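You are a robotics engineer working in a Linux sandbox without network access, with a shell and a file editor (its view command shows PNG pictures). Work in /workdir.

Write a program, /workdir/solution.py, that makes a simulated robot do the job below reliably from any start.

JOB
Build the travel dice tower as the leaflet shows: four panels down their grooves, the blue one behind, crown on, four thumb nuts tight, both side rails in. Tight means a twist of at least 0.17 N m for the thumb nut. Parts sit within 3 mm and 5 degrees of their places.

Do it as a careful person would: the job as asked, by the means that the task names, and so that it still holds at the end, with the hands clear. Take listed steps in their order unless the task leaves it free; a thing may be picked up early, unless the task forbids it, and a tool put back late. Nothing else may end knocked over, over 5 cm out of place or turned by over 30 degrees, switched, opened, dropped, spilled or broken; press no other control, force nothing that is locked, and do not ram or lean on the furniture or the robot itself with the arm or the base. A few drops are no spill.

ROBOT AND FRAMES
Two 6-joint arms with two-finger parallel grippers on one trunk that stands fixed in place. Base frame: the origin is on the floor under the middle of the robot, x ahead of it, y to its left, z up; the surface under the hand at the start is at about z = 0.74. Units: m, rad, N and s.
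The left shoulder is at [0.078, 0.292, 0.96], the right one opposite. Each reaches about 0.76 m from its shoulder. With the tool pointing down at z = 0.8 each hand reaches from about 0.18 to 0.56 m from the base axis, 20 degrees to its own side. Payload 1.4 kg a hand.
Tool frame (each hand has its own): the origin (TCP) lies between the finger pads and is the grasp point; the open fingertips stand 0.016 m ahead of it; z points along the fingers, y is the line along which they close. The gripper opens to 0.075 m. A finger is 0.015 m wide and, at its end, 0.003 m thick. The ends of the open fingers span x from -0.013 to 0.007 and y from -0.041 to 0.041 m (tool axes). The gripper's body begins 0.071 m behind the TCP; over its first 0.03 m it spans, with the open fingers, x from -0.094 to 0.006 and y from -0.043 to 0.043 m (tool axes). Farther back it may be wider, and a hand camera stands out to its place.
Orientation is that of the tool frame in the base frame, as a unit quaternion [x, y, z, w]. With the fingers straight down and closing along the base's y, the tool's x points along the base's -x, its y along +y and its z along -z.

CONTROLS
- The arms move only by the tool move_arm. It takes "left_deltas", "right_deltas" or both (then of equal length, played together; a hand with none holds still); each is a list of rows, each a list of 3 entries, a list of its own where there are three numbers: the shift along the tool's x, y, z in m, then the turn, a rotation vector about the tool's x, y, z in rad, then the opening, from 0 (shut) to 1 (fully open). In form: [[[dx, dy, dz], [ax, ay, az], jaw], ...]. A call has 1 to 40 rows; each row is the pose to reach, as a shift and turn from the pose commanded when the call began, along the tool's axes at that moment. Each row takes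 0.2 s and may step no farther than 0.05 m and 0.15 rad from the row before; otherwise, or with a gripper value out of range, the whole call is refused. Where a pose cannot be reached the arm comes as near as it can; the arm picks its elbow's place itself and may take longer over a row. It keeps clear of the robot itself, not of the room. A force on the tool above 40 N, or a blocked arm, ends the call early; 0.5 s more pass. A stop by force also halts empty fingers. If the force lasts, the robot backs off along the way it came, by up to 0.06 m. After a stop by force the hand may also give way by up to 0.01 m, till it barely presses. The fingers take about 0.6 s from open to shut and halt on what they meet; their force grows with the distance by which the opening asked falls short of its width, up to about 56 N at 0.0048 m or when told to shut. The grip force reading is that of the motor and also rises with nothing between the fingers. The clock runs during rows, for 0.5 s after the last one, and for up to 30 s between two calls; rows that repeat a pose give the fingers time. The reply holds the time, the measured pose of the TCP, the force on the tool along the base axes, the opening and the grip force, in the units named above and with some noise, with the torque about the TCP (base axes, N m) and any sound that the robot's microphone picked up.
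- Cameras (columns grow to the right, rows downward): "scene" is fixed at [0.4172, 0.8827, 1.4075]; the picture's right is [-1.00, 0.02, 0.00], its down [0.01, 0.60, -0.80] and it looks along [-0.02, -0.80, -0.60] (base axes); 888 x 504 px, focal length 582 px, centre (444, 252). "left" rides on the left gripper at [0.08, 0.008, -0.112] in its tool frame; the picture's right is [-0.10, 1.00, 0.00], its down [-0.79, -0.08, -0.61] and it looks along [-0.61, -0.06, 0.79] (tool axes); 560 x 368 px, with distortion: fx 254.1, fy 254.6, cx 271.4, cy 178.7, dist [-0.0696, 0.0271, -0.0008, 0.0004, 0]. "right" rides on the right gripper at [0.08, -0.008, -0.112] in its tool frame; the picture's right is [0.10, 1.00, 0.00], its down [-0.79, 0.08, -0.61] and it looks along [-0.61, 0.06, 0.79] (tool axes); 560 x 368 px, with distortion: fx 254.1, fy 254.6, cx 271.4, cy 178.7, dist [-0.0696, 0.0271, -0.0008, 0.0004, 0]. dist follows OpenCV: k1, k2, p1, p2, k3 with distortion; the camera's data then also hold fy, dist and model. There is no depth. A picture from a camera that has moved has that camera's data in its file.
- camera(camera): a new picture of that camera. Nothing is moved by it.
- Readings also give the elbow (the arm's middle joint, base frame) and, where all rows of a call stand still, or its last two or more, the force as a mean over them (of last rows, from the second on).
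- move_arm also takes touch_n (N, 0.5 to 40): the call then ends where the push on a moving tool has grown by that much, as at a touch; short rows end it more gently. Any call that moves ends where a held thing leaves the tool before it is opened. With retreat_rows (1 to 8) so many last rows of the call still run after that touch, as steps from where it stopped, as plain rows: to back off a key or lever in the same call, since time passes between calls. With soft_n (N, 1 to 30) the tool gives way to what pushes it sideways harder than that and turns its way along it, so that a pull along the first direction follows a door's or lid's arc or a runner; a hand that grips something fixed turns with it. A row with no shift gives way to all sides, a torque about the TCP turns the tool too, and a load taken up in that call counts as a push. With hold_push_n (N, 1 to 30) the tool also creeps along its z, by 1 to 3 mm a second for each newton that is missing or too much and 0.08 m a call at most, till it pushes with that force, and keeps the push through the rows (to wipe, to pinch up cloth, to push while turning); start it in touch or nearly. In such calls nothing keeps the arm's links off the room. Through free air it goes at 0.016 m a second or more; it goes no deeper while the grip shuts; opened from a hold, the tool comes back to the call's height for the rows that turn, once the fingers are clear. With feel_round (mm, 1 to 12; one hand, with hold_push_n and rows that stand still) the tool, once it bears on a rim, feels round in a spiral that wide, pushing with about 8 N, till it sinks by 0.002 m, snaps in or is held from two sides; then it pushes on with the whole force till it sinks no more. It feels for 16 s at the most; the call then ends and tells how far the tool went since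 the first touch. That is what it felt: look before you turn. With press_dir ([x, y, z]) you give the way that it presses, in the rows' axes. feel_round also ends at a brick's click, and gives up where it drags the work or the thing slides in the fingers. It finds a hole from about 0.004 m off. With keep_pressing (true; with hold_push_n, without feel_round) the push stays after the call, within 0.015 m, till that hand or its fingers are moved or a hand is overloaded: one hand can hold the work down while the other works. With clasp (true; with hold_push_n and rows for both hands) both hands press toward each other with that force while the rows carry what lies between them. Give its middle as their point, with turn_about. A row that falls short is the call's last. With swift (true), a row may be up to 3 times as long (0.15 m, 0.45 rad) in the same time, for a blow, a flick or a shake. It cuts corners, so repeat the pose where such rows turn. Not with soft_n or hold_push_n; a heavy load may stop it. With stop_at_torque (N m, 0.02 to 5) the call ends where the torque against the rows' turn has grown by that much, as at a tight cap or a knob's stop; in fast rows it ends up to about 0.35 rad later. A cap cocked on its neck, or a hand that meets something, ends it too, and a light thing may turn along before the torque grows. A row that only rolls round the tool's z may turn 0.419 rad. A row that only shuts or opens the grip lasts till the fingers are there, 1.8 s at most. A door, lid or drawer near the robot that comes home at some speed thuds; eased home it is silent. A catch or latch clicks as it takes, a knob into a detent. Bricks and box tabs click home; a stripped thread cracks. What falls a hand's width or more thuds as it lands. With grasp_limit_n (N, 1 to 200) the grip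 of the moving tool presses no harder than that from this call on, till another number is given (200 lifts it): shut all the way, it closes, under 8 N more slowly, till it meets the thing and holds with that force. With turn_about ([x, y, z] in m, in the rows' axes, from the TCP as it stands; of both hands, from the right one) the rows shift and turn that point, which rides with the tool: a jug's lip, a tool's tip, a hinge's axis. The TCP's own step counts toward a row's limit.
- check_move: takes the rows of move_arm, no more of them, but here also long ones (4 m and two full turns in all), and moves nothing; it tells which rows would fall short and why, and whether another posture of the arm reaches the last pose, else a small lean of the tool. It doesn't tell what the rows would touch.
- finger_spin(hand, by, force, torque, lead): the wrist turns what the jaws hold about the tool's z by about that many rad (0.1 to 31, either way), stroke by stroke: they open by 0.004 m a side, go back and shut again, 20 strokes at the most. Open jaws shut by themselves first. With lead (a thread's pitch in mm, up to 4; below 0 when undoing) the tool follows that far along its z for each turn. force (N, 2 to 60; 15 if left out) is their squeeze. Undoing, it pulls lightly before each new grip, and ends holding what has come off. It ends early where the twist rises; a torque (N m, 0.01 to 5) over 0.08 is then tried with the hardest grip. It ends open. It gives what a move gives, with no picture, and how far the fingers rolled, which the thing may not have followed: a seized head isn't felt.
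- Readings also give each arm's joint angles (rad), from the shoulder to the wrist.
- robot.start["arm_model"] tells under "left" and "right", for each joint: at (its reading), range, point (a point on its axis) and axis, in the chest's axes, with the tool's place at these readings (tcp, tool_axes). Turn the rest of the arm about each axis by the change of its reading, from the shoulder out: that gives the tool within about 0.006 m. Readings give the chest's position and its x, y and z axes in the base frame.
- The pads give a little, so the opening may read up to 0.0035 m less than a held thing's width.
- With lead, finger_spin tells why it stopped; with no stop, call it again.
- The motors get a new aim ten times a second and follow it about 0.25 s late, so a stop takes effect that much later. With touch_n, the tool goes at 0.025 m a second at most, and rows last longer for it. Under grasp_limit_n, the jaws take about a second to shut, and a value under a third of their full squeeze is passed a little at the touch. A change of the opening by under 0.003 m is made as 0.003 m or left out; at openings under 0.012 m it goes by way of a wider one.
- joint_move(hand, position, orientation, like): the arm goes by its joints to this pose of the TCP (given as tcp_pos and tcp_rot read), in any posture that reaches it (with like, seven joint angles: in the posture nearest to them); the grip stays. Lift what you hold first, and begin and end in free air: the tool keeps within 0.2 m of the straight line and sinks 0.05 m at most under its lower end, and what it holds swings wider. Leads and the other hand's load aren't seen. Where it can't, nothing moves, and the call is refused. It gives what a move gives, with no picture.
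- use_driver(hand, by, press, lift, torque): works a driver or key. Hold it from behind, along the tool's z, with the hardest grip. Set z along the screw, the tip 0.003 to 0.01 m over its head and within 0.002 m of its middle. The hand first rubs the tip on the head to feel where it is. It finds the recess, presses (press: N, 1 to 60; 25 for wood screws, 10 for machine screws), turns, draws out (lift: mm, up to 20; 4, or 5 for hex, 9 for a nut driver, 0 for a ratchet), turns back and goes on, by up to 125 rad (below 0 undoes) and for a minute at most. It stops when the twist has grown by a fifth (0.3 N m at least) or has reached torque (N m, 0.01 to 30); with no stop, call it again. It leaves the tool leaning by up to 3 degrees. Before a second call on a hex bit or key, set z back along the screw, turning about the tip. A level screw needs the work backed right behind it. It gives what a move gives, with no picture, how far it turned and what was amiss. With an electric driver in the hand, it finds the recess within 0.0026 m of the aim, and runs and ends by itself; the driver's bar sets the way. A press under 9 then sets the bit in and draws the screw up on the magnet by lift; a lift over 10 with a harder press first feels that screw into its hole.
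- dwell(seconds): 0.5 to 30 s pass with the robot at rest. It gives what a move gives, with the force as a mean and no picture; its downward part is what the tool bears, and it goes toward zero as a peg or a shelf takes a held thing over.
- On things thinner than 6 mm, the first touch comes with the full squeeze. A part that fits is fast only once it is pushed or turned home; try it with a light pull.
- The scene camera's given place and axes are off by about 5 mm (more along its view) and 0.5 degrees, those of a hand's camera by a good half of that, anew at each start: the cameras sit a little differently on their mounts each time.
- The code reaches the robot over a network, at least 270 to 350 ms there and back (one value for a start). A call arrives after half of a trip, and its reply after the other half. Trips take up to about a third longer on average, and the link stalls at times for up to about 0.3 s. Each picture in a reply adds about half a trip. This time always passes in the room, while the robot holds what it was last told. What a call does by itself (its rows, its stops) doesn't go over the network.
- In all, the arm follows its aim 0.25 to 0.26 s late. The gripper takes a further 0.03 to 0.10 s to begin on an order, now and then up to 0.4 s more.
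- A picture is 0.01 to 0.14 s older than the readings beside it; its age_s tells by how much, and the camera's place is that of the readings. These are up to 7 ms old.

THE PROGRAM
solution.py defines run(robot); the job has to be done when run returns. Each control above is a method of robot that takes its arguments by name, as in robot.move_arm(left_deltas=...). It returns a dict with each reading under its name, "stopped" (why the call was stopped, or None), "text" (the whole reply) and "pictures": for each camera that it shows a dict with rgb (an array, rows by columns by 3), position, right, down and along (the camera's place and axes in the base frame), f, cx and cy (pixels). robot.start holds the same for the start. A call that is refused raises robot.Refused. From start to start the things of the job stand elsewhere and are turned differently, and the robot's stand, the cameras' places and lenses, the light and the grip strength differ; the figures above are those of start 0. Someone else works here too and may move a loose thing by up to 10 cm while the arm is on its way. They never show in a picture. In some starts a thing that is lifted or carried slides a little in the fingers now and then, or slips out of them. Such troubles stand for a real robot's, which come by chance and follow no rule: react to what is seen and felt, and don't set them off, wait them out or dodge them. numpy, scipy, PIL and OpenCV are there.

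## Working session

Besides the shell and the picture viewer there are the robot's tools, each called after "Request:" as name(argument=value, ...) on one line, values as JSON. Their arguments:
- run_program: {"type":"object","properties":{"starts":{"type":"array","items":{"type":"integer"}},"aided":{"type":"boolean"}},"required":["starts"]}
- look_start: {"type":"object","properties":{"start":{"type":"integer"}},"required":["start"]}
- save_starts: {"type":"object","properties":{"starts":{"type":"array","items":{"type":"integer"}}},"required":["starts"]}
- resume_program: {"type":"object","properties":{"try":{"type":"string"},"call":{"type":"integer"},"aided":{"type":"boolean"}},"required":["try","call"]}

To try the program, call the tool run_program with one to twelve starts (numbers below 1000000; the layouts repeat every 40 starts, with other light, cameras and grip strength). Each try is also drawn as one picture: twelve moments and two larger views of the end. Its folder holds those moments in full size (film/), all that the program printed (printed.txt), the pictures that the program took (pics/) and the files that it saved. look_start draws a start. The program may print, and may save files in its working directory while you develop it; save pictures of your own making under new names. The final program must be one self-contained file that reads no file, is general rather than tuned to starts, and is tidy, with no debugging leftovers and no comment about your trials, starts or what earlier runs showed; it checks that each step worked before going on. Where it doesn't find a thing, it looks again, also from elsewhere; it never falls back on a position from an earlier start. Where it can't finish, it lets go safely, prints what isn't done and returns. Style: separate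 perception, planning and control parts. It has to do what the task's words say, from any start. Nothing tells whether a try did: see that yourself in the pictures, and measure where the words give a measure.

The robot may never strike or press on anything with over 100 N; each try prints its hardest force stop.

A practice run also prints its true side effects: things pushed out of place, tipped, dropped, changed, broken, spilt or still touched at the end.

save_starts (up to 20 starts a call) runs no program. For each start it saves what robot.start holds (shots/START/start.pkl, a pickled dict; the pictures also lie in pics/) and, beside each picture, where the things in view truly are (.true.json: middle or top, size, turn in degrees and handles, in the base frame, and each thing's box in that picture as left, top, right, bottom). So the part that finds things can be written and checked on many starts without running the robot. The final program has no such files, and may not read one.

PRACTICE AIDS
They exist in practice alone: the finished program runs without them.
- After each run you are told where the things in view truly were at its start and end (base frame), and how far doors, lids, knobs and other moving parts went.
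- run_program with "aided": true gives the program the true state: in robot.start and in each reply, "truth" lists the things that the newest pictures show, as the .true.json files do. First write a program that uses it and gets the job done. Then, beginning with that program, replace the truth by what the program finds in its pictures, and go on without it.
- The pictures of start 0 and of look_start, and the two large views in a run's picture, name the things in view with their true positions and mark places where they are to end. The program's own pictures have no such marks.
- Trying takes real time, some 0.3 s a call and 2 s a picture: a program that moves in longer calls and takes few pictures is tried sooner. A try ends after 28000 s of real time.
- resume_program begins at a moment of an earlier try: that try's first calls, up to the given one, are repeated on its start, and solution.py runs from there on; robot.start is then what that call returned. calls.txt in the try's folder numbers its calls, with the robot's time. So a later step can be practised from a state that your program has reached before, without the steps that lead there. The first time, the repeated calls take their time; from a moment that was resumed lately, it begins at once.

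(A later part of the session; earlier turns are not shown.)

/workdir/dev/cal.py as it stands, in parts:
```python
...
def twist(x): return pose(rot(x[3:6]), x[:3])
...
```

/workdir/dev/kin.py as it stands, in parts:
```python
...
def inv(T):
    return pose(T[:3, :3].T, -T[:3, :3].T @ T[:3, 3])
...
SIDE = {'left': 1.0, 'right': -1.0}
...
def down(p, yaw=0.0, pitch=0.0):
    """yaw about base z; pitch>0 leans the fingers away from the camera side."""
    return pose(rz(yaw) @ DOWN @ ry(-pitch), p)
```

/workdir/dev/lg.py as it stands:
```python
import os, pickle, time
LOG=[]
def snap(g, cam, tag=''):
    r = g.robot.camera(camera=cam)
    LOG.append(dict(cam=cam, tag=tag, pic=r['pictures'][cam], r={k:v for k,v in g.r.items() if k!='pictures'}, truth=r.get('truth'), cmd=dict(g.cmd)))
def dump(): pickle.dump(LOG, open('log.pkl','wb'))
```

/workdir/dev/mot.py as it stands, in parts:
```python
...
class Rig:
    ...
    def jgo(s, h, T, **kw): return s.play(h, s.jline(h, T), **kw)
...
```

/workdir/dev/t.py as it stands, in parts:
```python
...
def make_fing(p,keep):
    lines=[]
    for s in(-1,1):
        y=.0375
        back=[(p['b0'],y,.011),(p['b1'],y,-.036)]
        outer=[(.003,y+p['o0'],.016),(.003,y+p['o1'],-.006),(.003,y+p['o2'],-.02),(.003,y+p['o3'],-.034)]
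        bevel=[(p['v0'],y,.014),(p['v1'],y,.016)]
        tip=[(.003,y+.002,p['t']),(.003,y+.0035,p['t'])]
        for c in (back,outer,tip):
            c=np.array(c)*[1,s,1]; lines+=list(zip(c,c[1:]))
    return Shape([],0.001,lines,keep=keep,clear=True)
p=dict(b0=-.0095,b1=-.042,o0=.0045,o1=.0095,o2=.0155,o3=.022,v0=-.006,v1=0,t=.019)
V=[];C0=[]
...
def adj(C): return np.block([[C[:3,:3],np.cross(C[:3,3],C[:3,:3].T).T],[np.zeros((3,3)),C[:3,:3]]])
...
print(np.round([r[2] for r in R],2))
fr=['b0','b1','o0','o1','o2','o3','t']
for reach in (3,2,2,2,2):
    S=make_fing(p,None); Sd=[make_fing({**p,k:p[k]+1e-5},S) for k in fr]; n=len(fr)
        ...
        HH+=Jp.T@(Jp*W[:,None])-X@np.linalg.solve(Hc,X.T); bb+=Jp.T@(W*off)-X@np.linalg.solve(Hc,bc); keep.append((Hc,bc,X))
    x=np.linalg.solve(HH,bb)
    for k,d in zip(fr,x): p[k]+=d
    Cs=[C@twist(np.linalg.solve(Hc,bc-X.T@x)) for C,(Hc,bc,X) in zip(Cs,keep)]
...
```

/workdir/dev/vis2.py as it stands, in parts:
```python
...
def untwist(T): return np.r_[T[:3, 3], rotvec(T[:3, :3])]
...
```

View /workdir/v/m.png

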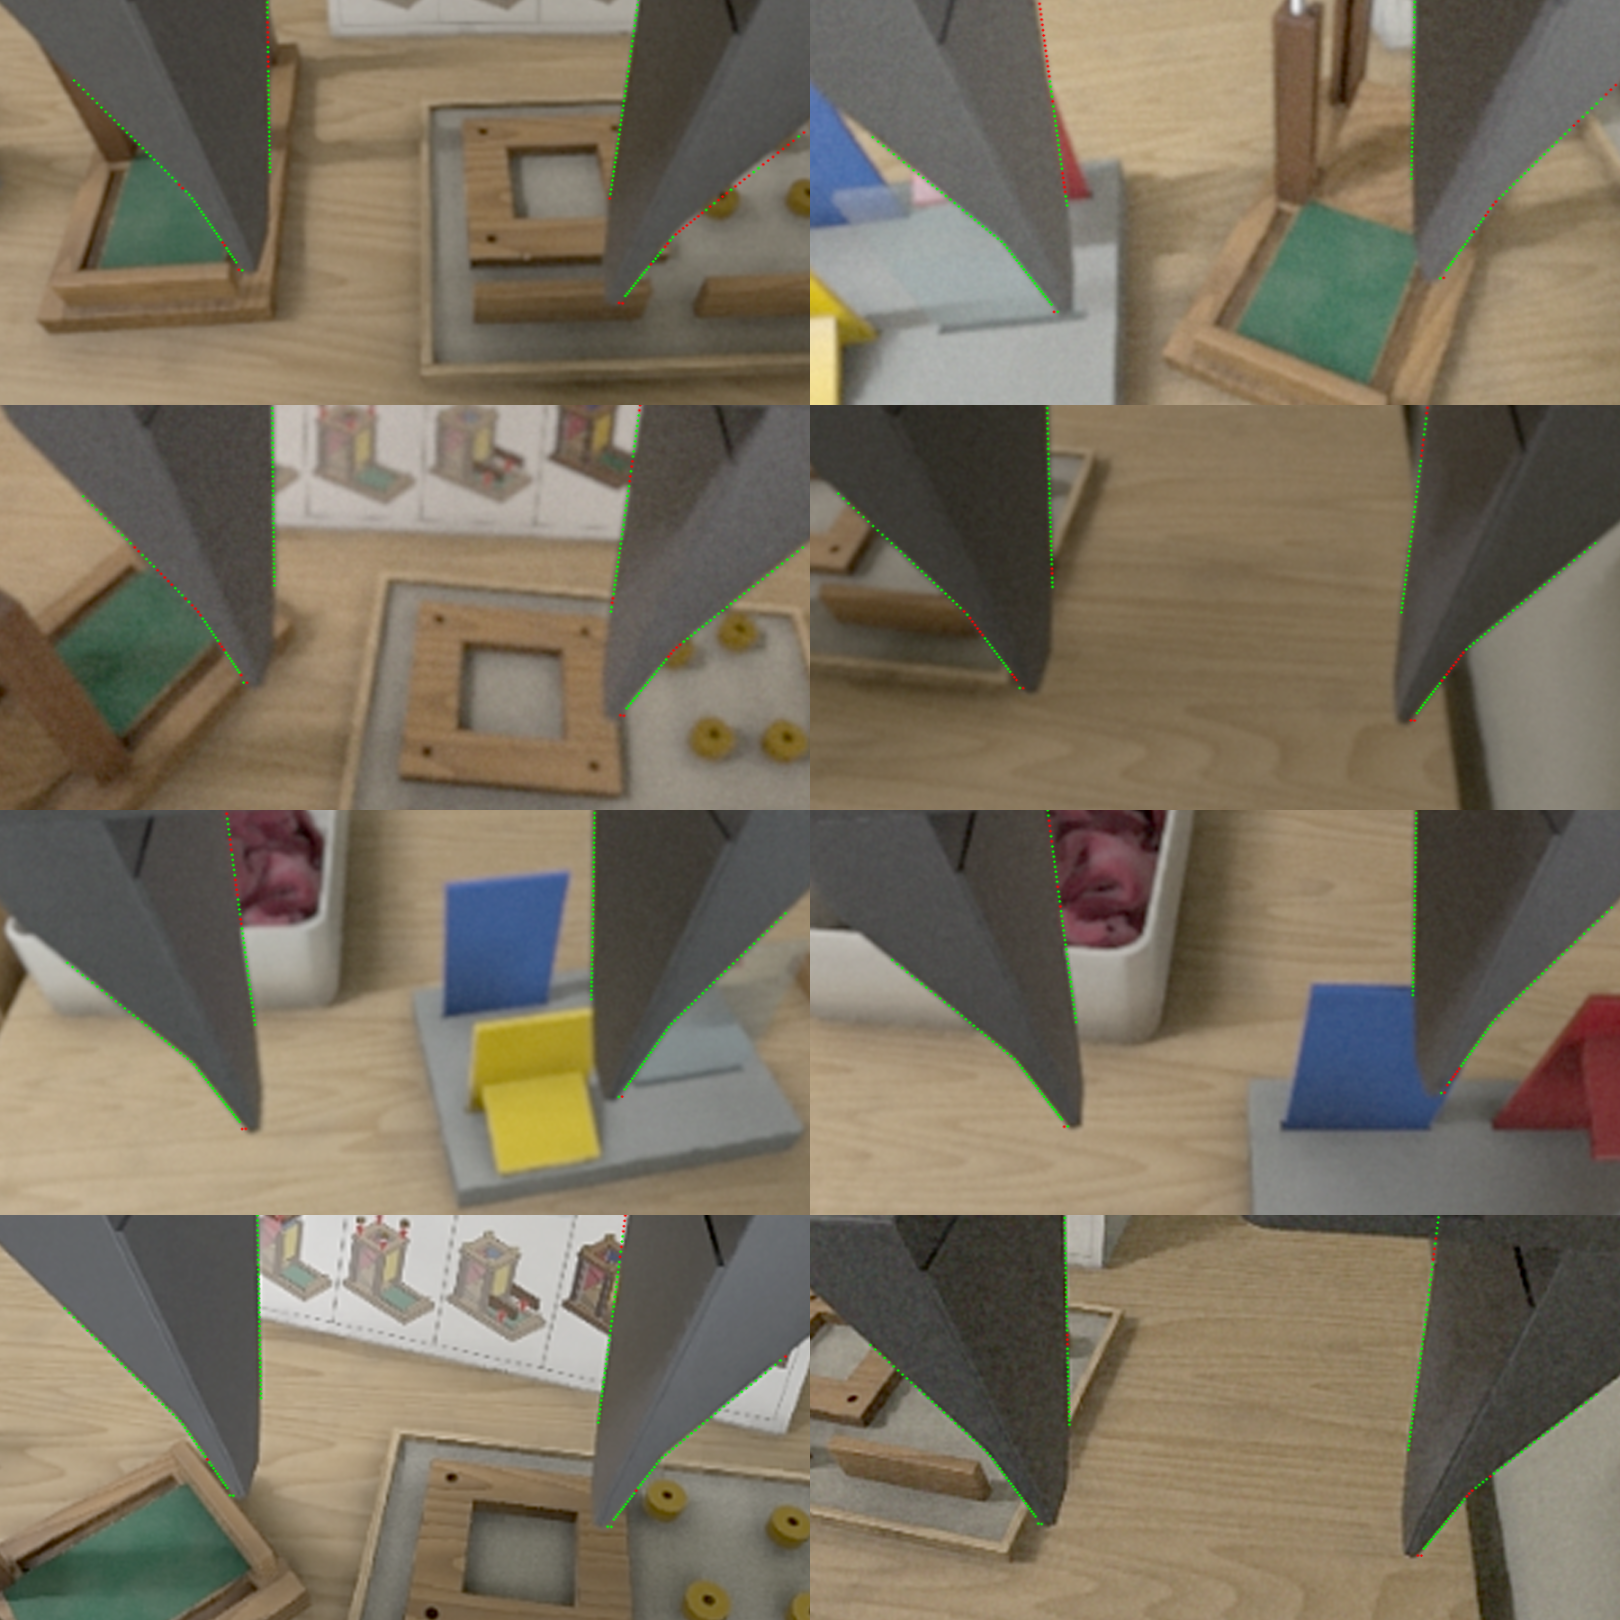

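```bash
cd /workdir; python - <<'E'
s=open('dev/t.py').read()
s=s.replace("back=[(p['b0'],y,.011),(p['b1'],y,-.036)]","back=[(p['b0'],y+p['y0'],.012),(p['b1'],y+p['y1'],-.03)]")
s=s.replace("outer=[(.003,y+p['o0'],.016),(.003,y+p['o1'],-.006),(.003,y+p['o2'],-.02),(.003,y+p['o3'],-.034)]","outer=[(p['x0'],y+p['o0'],.014),(p['x1'],y+p['o1'],-.004),(p['x1'],y+p['o2'],-.012),(p['x2'],y+p['o3'],-.034)]")
s=s.replace("tip=[(.003,y+.002,p['t']),(.003,y+.0035,p['t'])]","tip=[(p['x0'],y+p['o0']-.0028,p['t']),(p['x0'],y+p['o0']-.0016,p['t'])]")
s=s.replace("p=dict(b0=-.0095,b1=-.042,o0=.0045,o1=.0095,o2=.0155,o3=.022,v0=-.006,v1=0,t=.019)","p=dict(b0=-.0095,b1=-.038,y0=0,y1=0,x0=.003,x1=.003,x2=.003,o0=.005,o1=.009,o2=.012,o3=.022,v0=-.006,v1=0,t=.019)")
s=s.replace("fr=['b0','b1','o0','o1','o2','o3','t']","fr=['b0','b1','y0','y1','x0','x1','x2','o0','o1','o2','o3','t']").replace("(3,2,2,2,2):","(3,3,2,2,2,2,2,2):")
s=s.replace("    x=np.linalg.solve(HH,bb)\n","""    e0=np.mean([untwist(Cn@inv(C@twist(np.linalg.solve(Hc,bc)))) for C,Cn,(Hc,bc,X) in zip(Cs,C0,keep)],0)
    Je=np.mean([adj(C)@np.linalg.solve(Hc,X.T) for C,(Hc,bc,X) in zip(Cs,keep)],0)[:3]
    x=np.linalg.solve(HH+1e10*Je.T@Je+np.eye(n)*2e5,bb-1e10*Je.T@e0[:3])
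""")
open('dev/t.py','w').write(s)
E
time python dev/t.py
```

```text
[0.77 0.74 0.78 0.73 0.79 0.79 0.72 0.66 0.75 0.66 0.86 0.76 0.79 0.85 0.85 0.76 0.81 0.81 0.79 0.77 0.72 0.82 0.79 0.81 0.68 0.76 0.74 0.7  0.81 0.71 0.72 0.78 0.76
 0.77 0.71 0.68 0.78 0.72 0.68 0.72 0.75 0.73 0.72 0.78 0.86 0.79 0.71 0.76 0.75 0.82 0.79 0.78 0.79 0.73 0.72 0.77 0.81 0.75 0.62 0.68 0.78 0.75 0.69 0.8  0.8  0.71
 0.68 0.8  0.74 0.79 0.85 0.75 0.75 0.76 0.8  0.83 0.77 0.72 0.59 0.63]
{'b0': -16.26, 'b1': -48.51, 'y0': 1.45, 'y1': 2.28, 'x0': 2.92, 'x1': 1.85, 'x2': 2.24, 'o0': 5.29, 'o1': 9.36, 'o2': 12.27, 'o3': 21.18, 't': 18.04} 0.7303921568627451 [-0.0592 -0.0025 -0.0084  0.1756 -0.1525 -0.4015] [1.9937 1.8684 3.7847 2.6849 1.3544 4.1921]
{'b0': -18.95, 'b1': -54.07, 'y0': 1.96, 'y1': 3.63, 'x0': 1.84, 'x1': 1.53, 'x2': 2.0, 'o0': 6.32, 'o1': 9.73, 'o2': 12.69, 'o3': 21.46, 't': 20.71} 0.8689320388349514 [-0.0617  0.0003 -0.001   0.3211 -0.129  -0.4642] [2.0423 1.8697 3.8561 2.9983 2.0348 3.1885]
{'b0': -20.42, 'b1': -57.04, 'y0': 2.23, 'y1': 4.38, 'x0': 1.3, 'x1': 1.17, 'x2': 1.7, 'o0': 6.74, 'o1': 10.03, 'o2': 13.08, 'o3': 21.75, 't': 22.26} 0.9285714285714286 [-0.0364  0.     -0.0002  0.0492 -0.2602 -0.3601] [2.0634 1.8691 3.8945 3.0358 2.0871 2.9811]
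{'b0': -21.63, 'b1': -58.89, 'y0': 2.47, 'y1': 4.84, 'x0': 0.84, 'x1': 0.87, 'x2': 1.41, 'o0': 7.11, 'o1': 10.28, 'o2': 13.41, 'o3': 22.05, 't': 23.29} 0.9386792452830188 [-0.0399 -0.0001 -0.     -0.1419 -0.2372 -0.3454] [2.0855 1.8827 3.9189 3.015  2.3443 2.9019]
{'b0': -22.43, 'b1': -59.9, 'y0': 2.63, 'y1': 5.08, 'x0': 0.47, 'x1': 0.66, 'x2': 1.21, 'o0': 7.4, 'o1': 10.47, 'o2': 13.65, 'o3': 22.27, 't': 24.04} 0.941588785046729 [-0.0411 -0.0001  0.     -0.1597 -0.2377 -0.3451] [2.0937 1.8943 3.9362 3.0715 2.4749 2.9316]
{'b0': -23.02, 'b1': -60.47, 'y0': 2.76, 'y1': 5.21, 'x0': 0.3, 'x1': 0.53, 'x2': 1.05, 'o0': 7.56, 'o1': 10.59, 'o2': 13.81, 'o3': 22.46, 't': 24.41} 0.9369158878504673 [-0.0266 -0.0001  0.     -0.1073 -0.3116 -0.2942] [2.1046 1.899  3.9448 3.0244 2.5808 2.9149]
{'b0': -23.29, 'b1': -60.86, 'y0': 2.82, 'y1': 5.3, 'x0': 0.15, 'x1': 0.44, 'x2': 0.97, 'o0': 7.67, 'o1': 10.67, 'o2': 13.92, 'o3': 22.54, 't': 24.67} 0.9369158878504673 [-0.0307 -0.0001  0.     -0.1293 -0.2899 -0.2956] [2.1119 1.9043 3.9508 3.0336 2.6322 2.885 ]
{'b0': -23.55, 'b1': -61.1, 'y0': 2.87, 'y1': 5.36, 'x0': 0.01, 'x1': 0.39, 'x2': 0.97, 'o0': 7.78, 'o1': 10.72, 'o2': 13.97, 'o3': 22.54, 't': 24.89} 0.9392523364485982 [-0.04   -0.0001  0.     -0.1647 -0.2432 -0.3168] [2.1078 1.9104 3.9551 3.0743 2.686  2.8644]
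[0.94 0.95 0.85 0.94 0.95 0.98 0.94 0.86 0.96 0.88 0.94 0.98 0.88 0.96 0.96 0.93 0.97 0.89 0.94 0.94 0.92 0.96 0.97 0.94 0.93 0.92 0.9  0.95 0.92 0.86 0.97 0.98 0.95
 0.96 0.9  0.87 0.92 0.92 0.87 0.9  0.87 0.95 0.94 0.88 0.9  0.96 0.89 0.96 0.95 0.93 0.98 0.93 0.93 0.97 0.94 0.94 0.89 0.95 0.93 0.93 0.84 0.94 0.91 0.97 0.96 0.96
 0.92 0.94 0.9  0.94 0.94 0.98 0.87 0.94 0.91 0.97 0.87 0.97 0.88 0.93]
[[-1.4741 -1.7616  1.6218  2.0067 -1.577  -2.2758]
 [-3.4523 -3.1439 -3.4168  4.2377 -2.0398  5.469 ]]
L [ 0.7022  0.3874 -0.4275  0.2024  0.2813 -0.8053] R [-0.7823 -0.3875  0.4275 -0.5319 -0.7678  0.1717]
real	0m20.552s
user	0m19.490s
sys	0m1.284s
```

View /workdir/v/m.png

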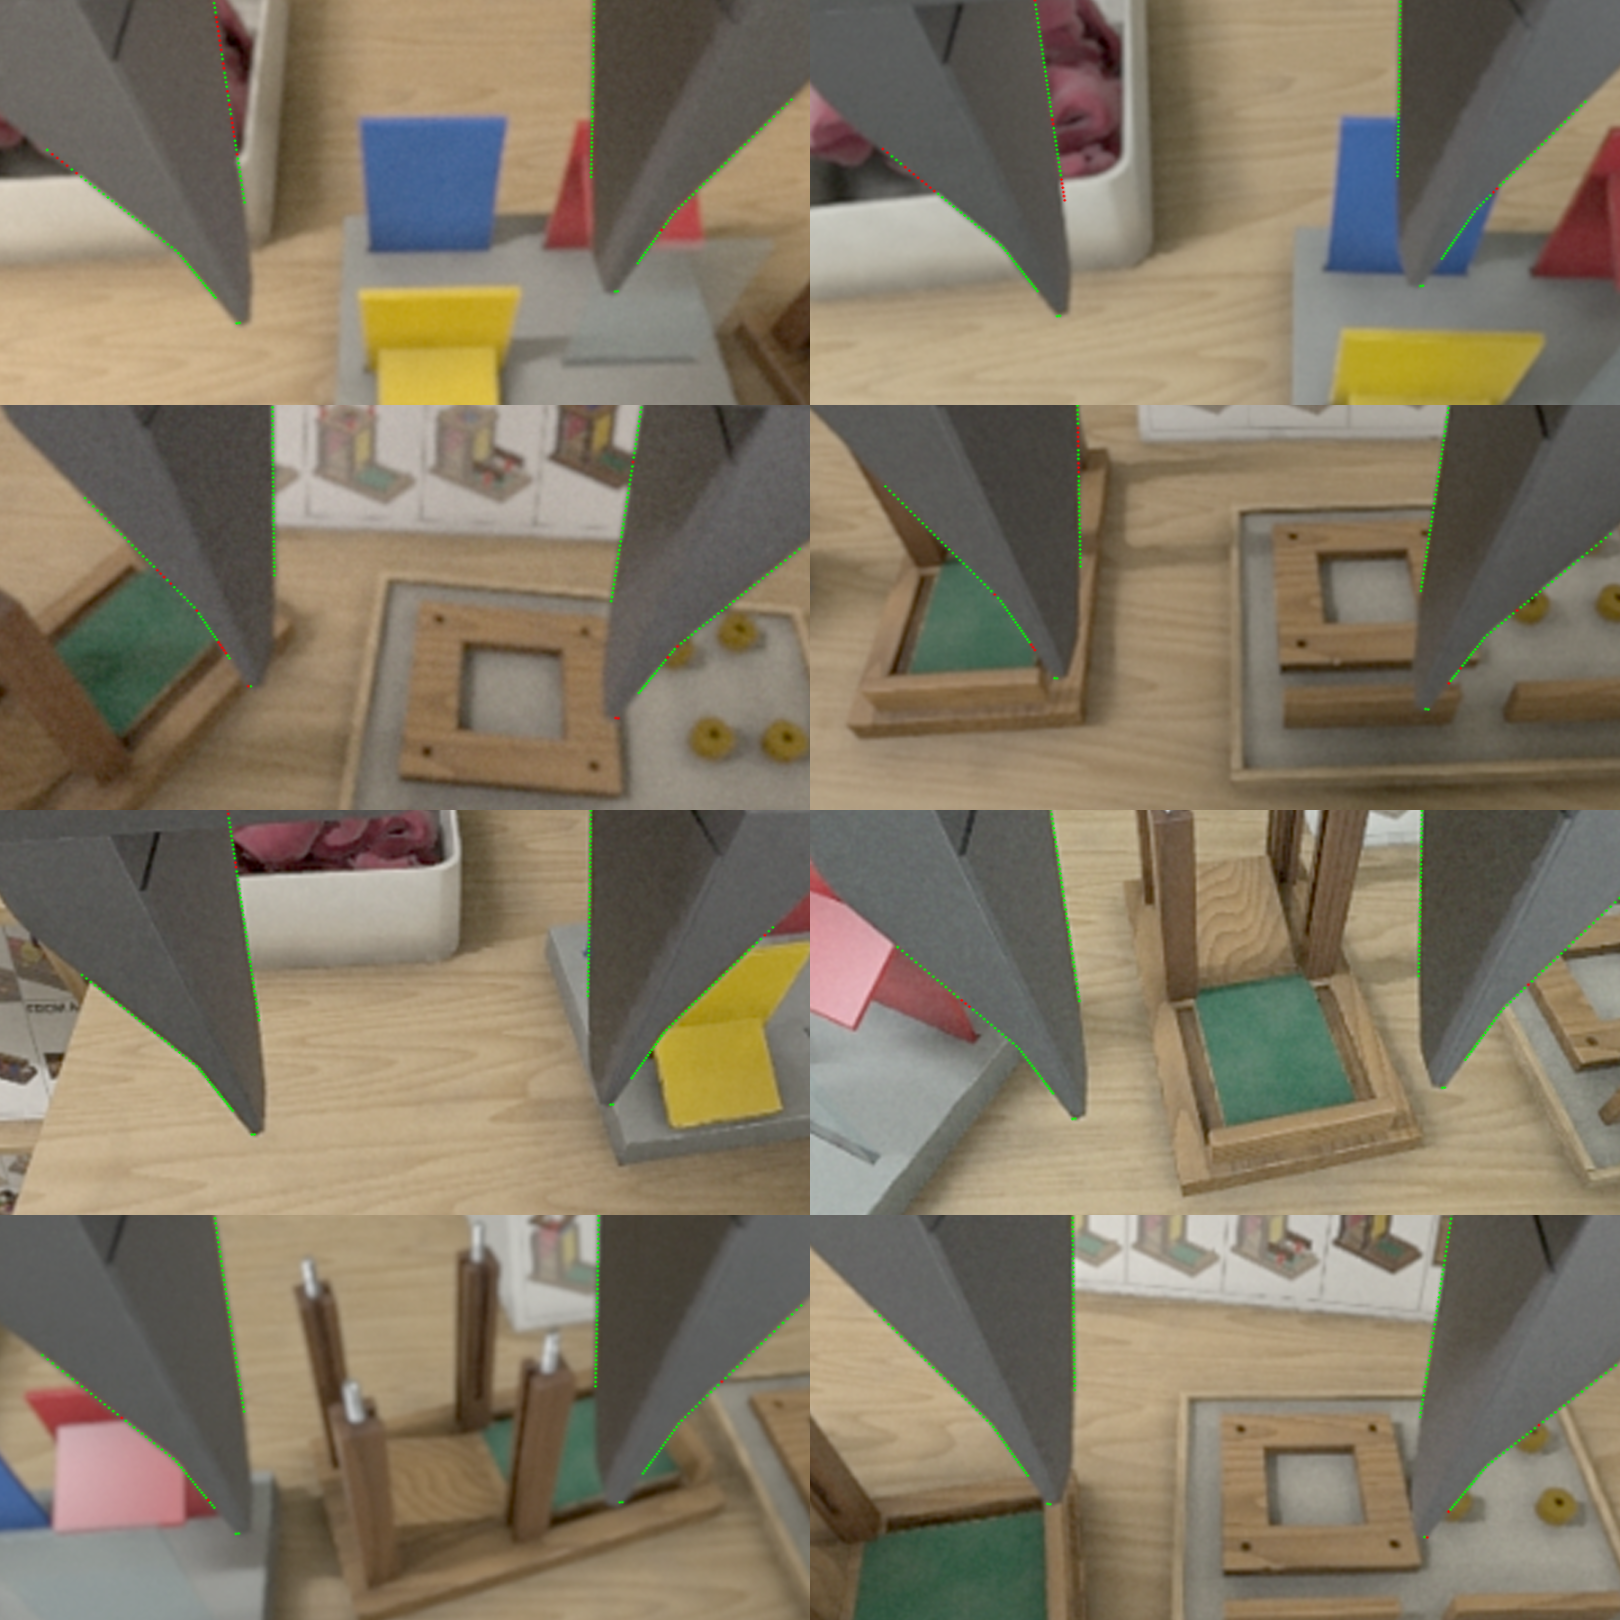

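```bash
cd /workdir; python - <<'E'
s=open('dev/t.py').read()
s=s.replace("p=dict(b0=-.0095,b1=-.038,y0=0,y1=0,x0=.003,x1=.003,x2=.003,o0=.005,o1=.009,o2=.012,o3=.022,v0=-.006,v1=0,t=.019)","p=dict(b0=-.011,b1=-.038,y0=0,y1=0,x0=.0046,x1=.006,x2=.008,o0=.005,o1=.008,o2=.011,o3=.02,v0=-.006,v1=0,t=.016)")
s=s.replace("fr=['b0','b1','y0','y1','x0','x1','x2','o0','o1','o2','o3','t']","fr=['b0','b1','x0','o0','o1','o2','o3']")
s=s.replace("(p['b0'],y+p['y0'],.012)","(p['b0'],y+p['y0'],.005)").replace("y+p['o0'],.014)","y+p['o0'],.011)").replace("b0=-.011","b0=-.013").replace("p['o0']-.0028","p['o0']-.0032").replace("p['o0']-.0016","p['o0']-.002").replace("y+p['o1'],-.004)","y+p['o1'],-.010)").replace("y+p['o2'],-.012)","y+p['o2'],-.018)").replace("y+p['o3'],-.034)","y+p['o3'],-.038)")
open('dev/t.py','w').write(s)
E
time python dev/t.py | tail -n 9
```

```text
{'b0': -14.71, 'b1': -37.54, 'x0': 4.88, 'o0': 4.07, 'o1': 6.85, 'o2': 9.71, 'o3': 15.93} 0.9354838709677419 [-0.0667  0.0018  0.0038 -1.8945 -0.1143 -0.4927] [1.8917 1.7013 3.6334 3.0858 2.3445 2.9925]
{'b0': -14.71, 'b1': -37.55, 'x0': 4.88, 'o0': 4.07, 'o1': 6.85, 'o2': 9.72, 'o3': 15.92} 0.9354838709677419 [-0.0687  0.0017  0.0038 -1.8804 -0.1025 -0.5079] [1.8918 1.7036 3.6337 3.0743 2.3408 3.0084]
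{'b0': -14.7, 'b1': -37.55, 'x0': 4.89, 'o0': 4.07, 'o1': 6.85, 'o2': 9.72, 'o3': 15.92} 0.9354838709677419 [-0.0667  0.0017  0.0038 -1.8779 -0.113  -0.5081] [1.8911 1.7054 3.6332 3.0641 2.3395 3.0222]
[0.98 0.96 0.87 0.89 0.95 1.   0.92 0.76 0.97 0.85 0.99 0.96 0.95 1.   0.99 0.89 0.98 0.93 0.95 0.95 0.97 0.93 0.97 0.96 0.87 0.94 0.9  0.96 0.97 0.83 0.91 0.99 0.88
 0.95 0.9  0.85 0.91 0.89 0.85 0.81 0.93 0.9  0.88 0.89 0.92 0.94 0.8  0.96 0.94 0.96 0.95 0.96 0.92 0.98 0.9  0.96 0.92 0.91 0.91 0.9  0.92 1.   0.95 0.97 0.96 0.94
 0.83 0.99 0.92 0.98 0.99 0.95 0.89 0.97 0.94 0.95 0.89 0.9  0.91 0.9 ]
[[-1.659  -1.5924  1.4159  1.0906 -3.2177 -0.585 ]
 [-3.2349 -2.9003 -3.1487  2.6435  1.624   1.4847]]
L [ 0.3115  0.4106 -0.417  -1.3598 -1.3837  0.9401] R [-0.445  -0.4072  0.4247 -2.3961  1.1577 -1.9563]
real	0m21.004s
user	0m20.019s
sys	0m1.186s
```

```bash
cd /workdir
cat > dev/x1.py <<'E'
def run(robot):
    g = Rig(robot); t0 = time.time()
    for h in SIDE:
        s = SIDE[h]
        for T in (down([0.36, s * 0.28, 1.0], 0, 0), down([0.40, s * 0.28, 1.02], 0, 0.3), down([0.33, s * 0.10, 1.0], -s * 0.5, 0.1)):
            if h == 'left' and not LOG: g.jgo('right', down([0.27, -0.42, 1.0], 0, 0.1))
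            g.jgo(h, T); snap(g, h, 'survey')
        g.jgo(h, down([0.27, s * 0.42, 1.0], 0, 0.1))
    snap(g, 'scene', 'scene')
    dump(); print('wall', t0 % 10000, time.time() % 10000, g.r['clock'])
E
cat dev/kin.py dev/mot.py dev/lg.py dev/x1.py > solution.py
```

```text
(no output)
```

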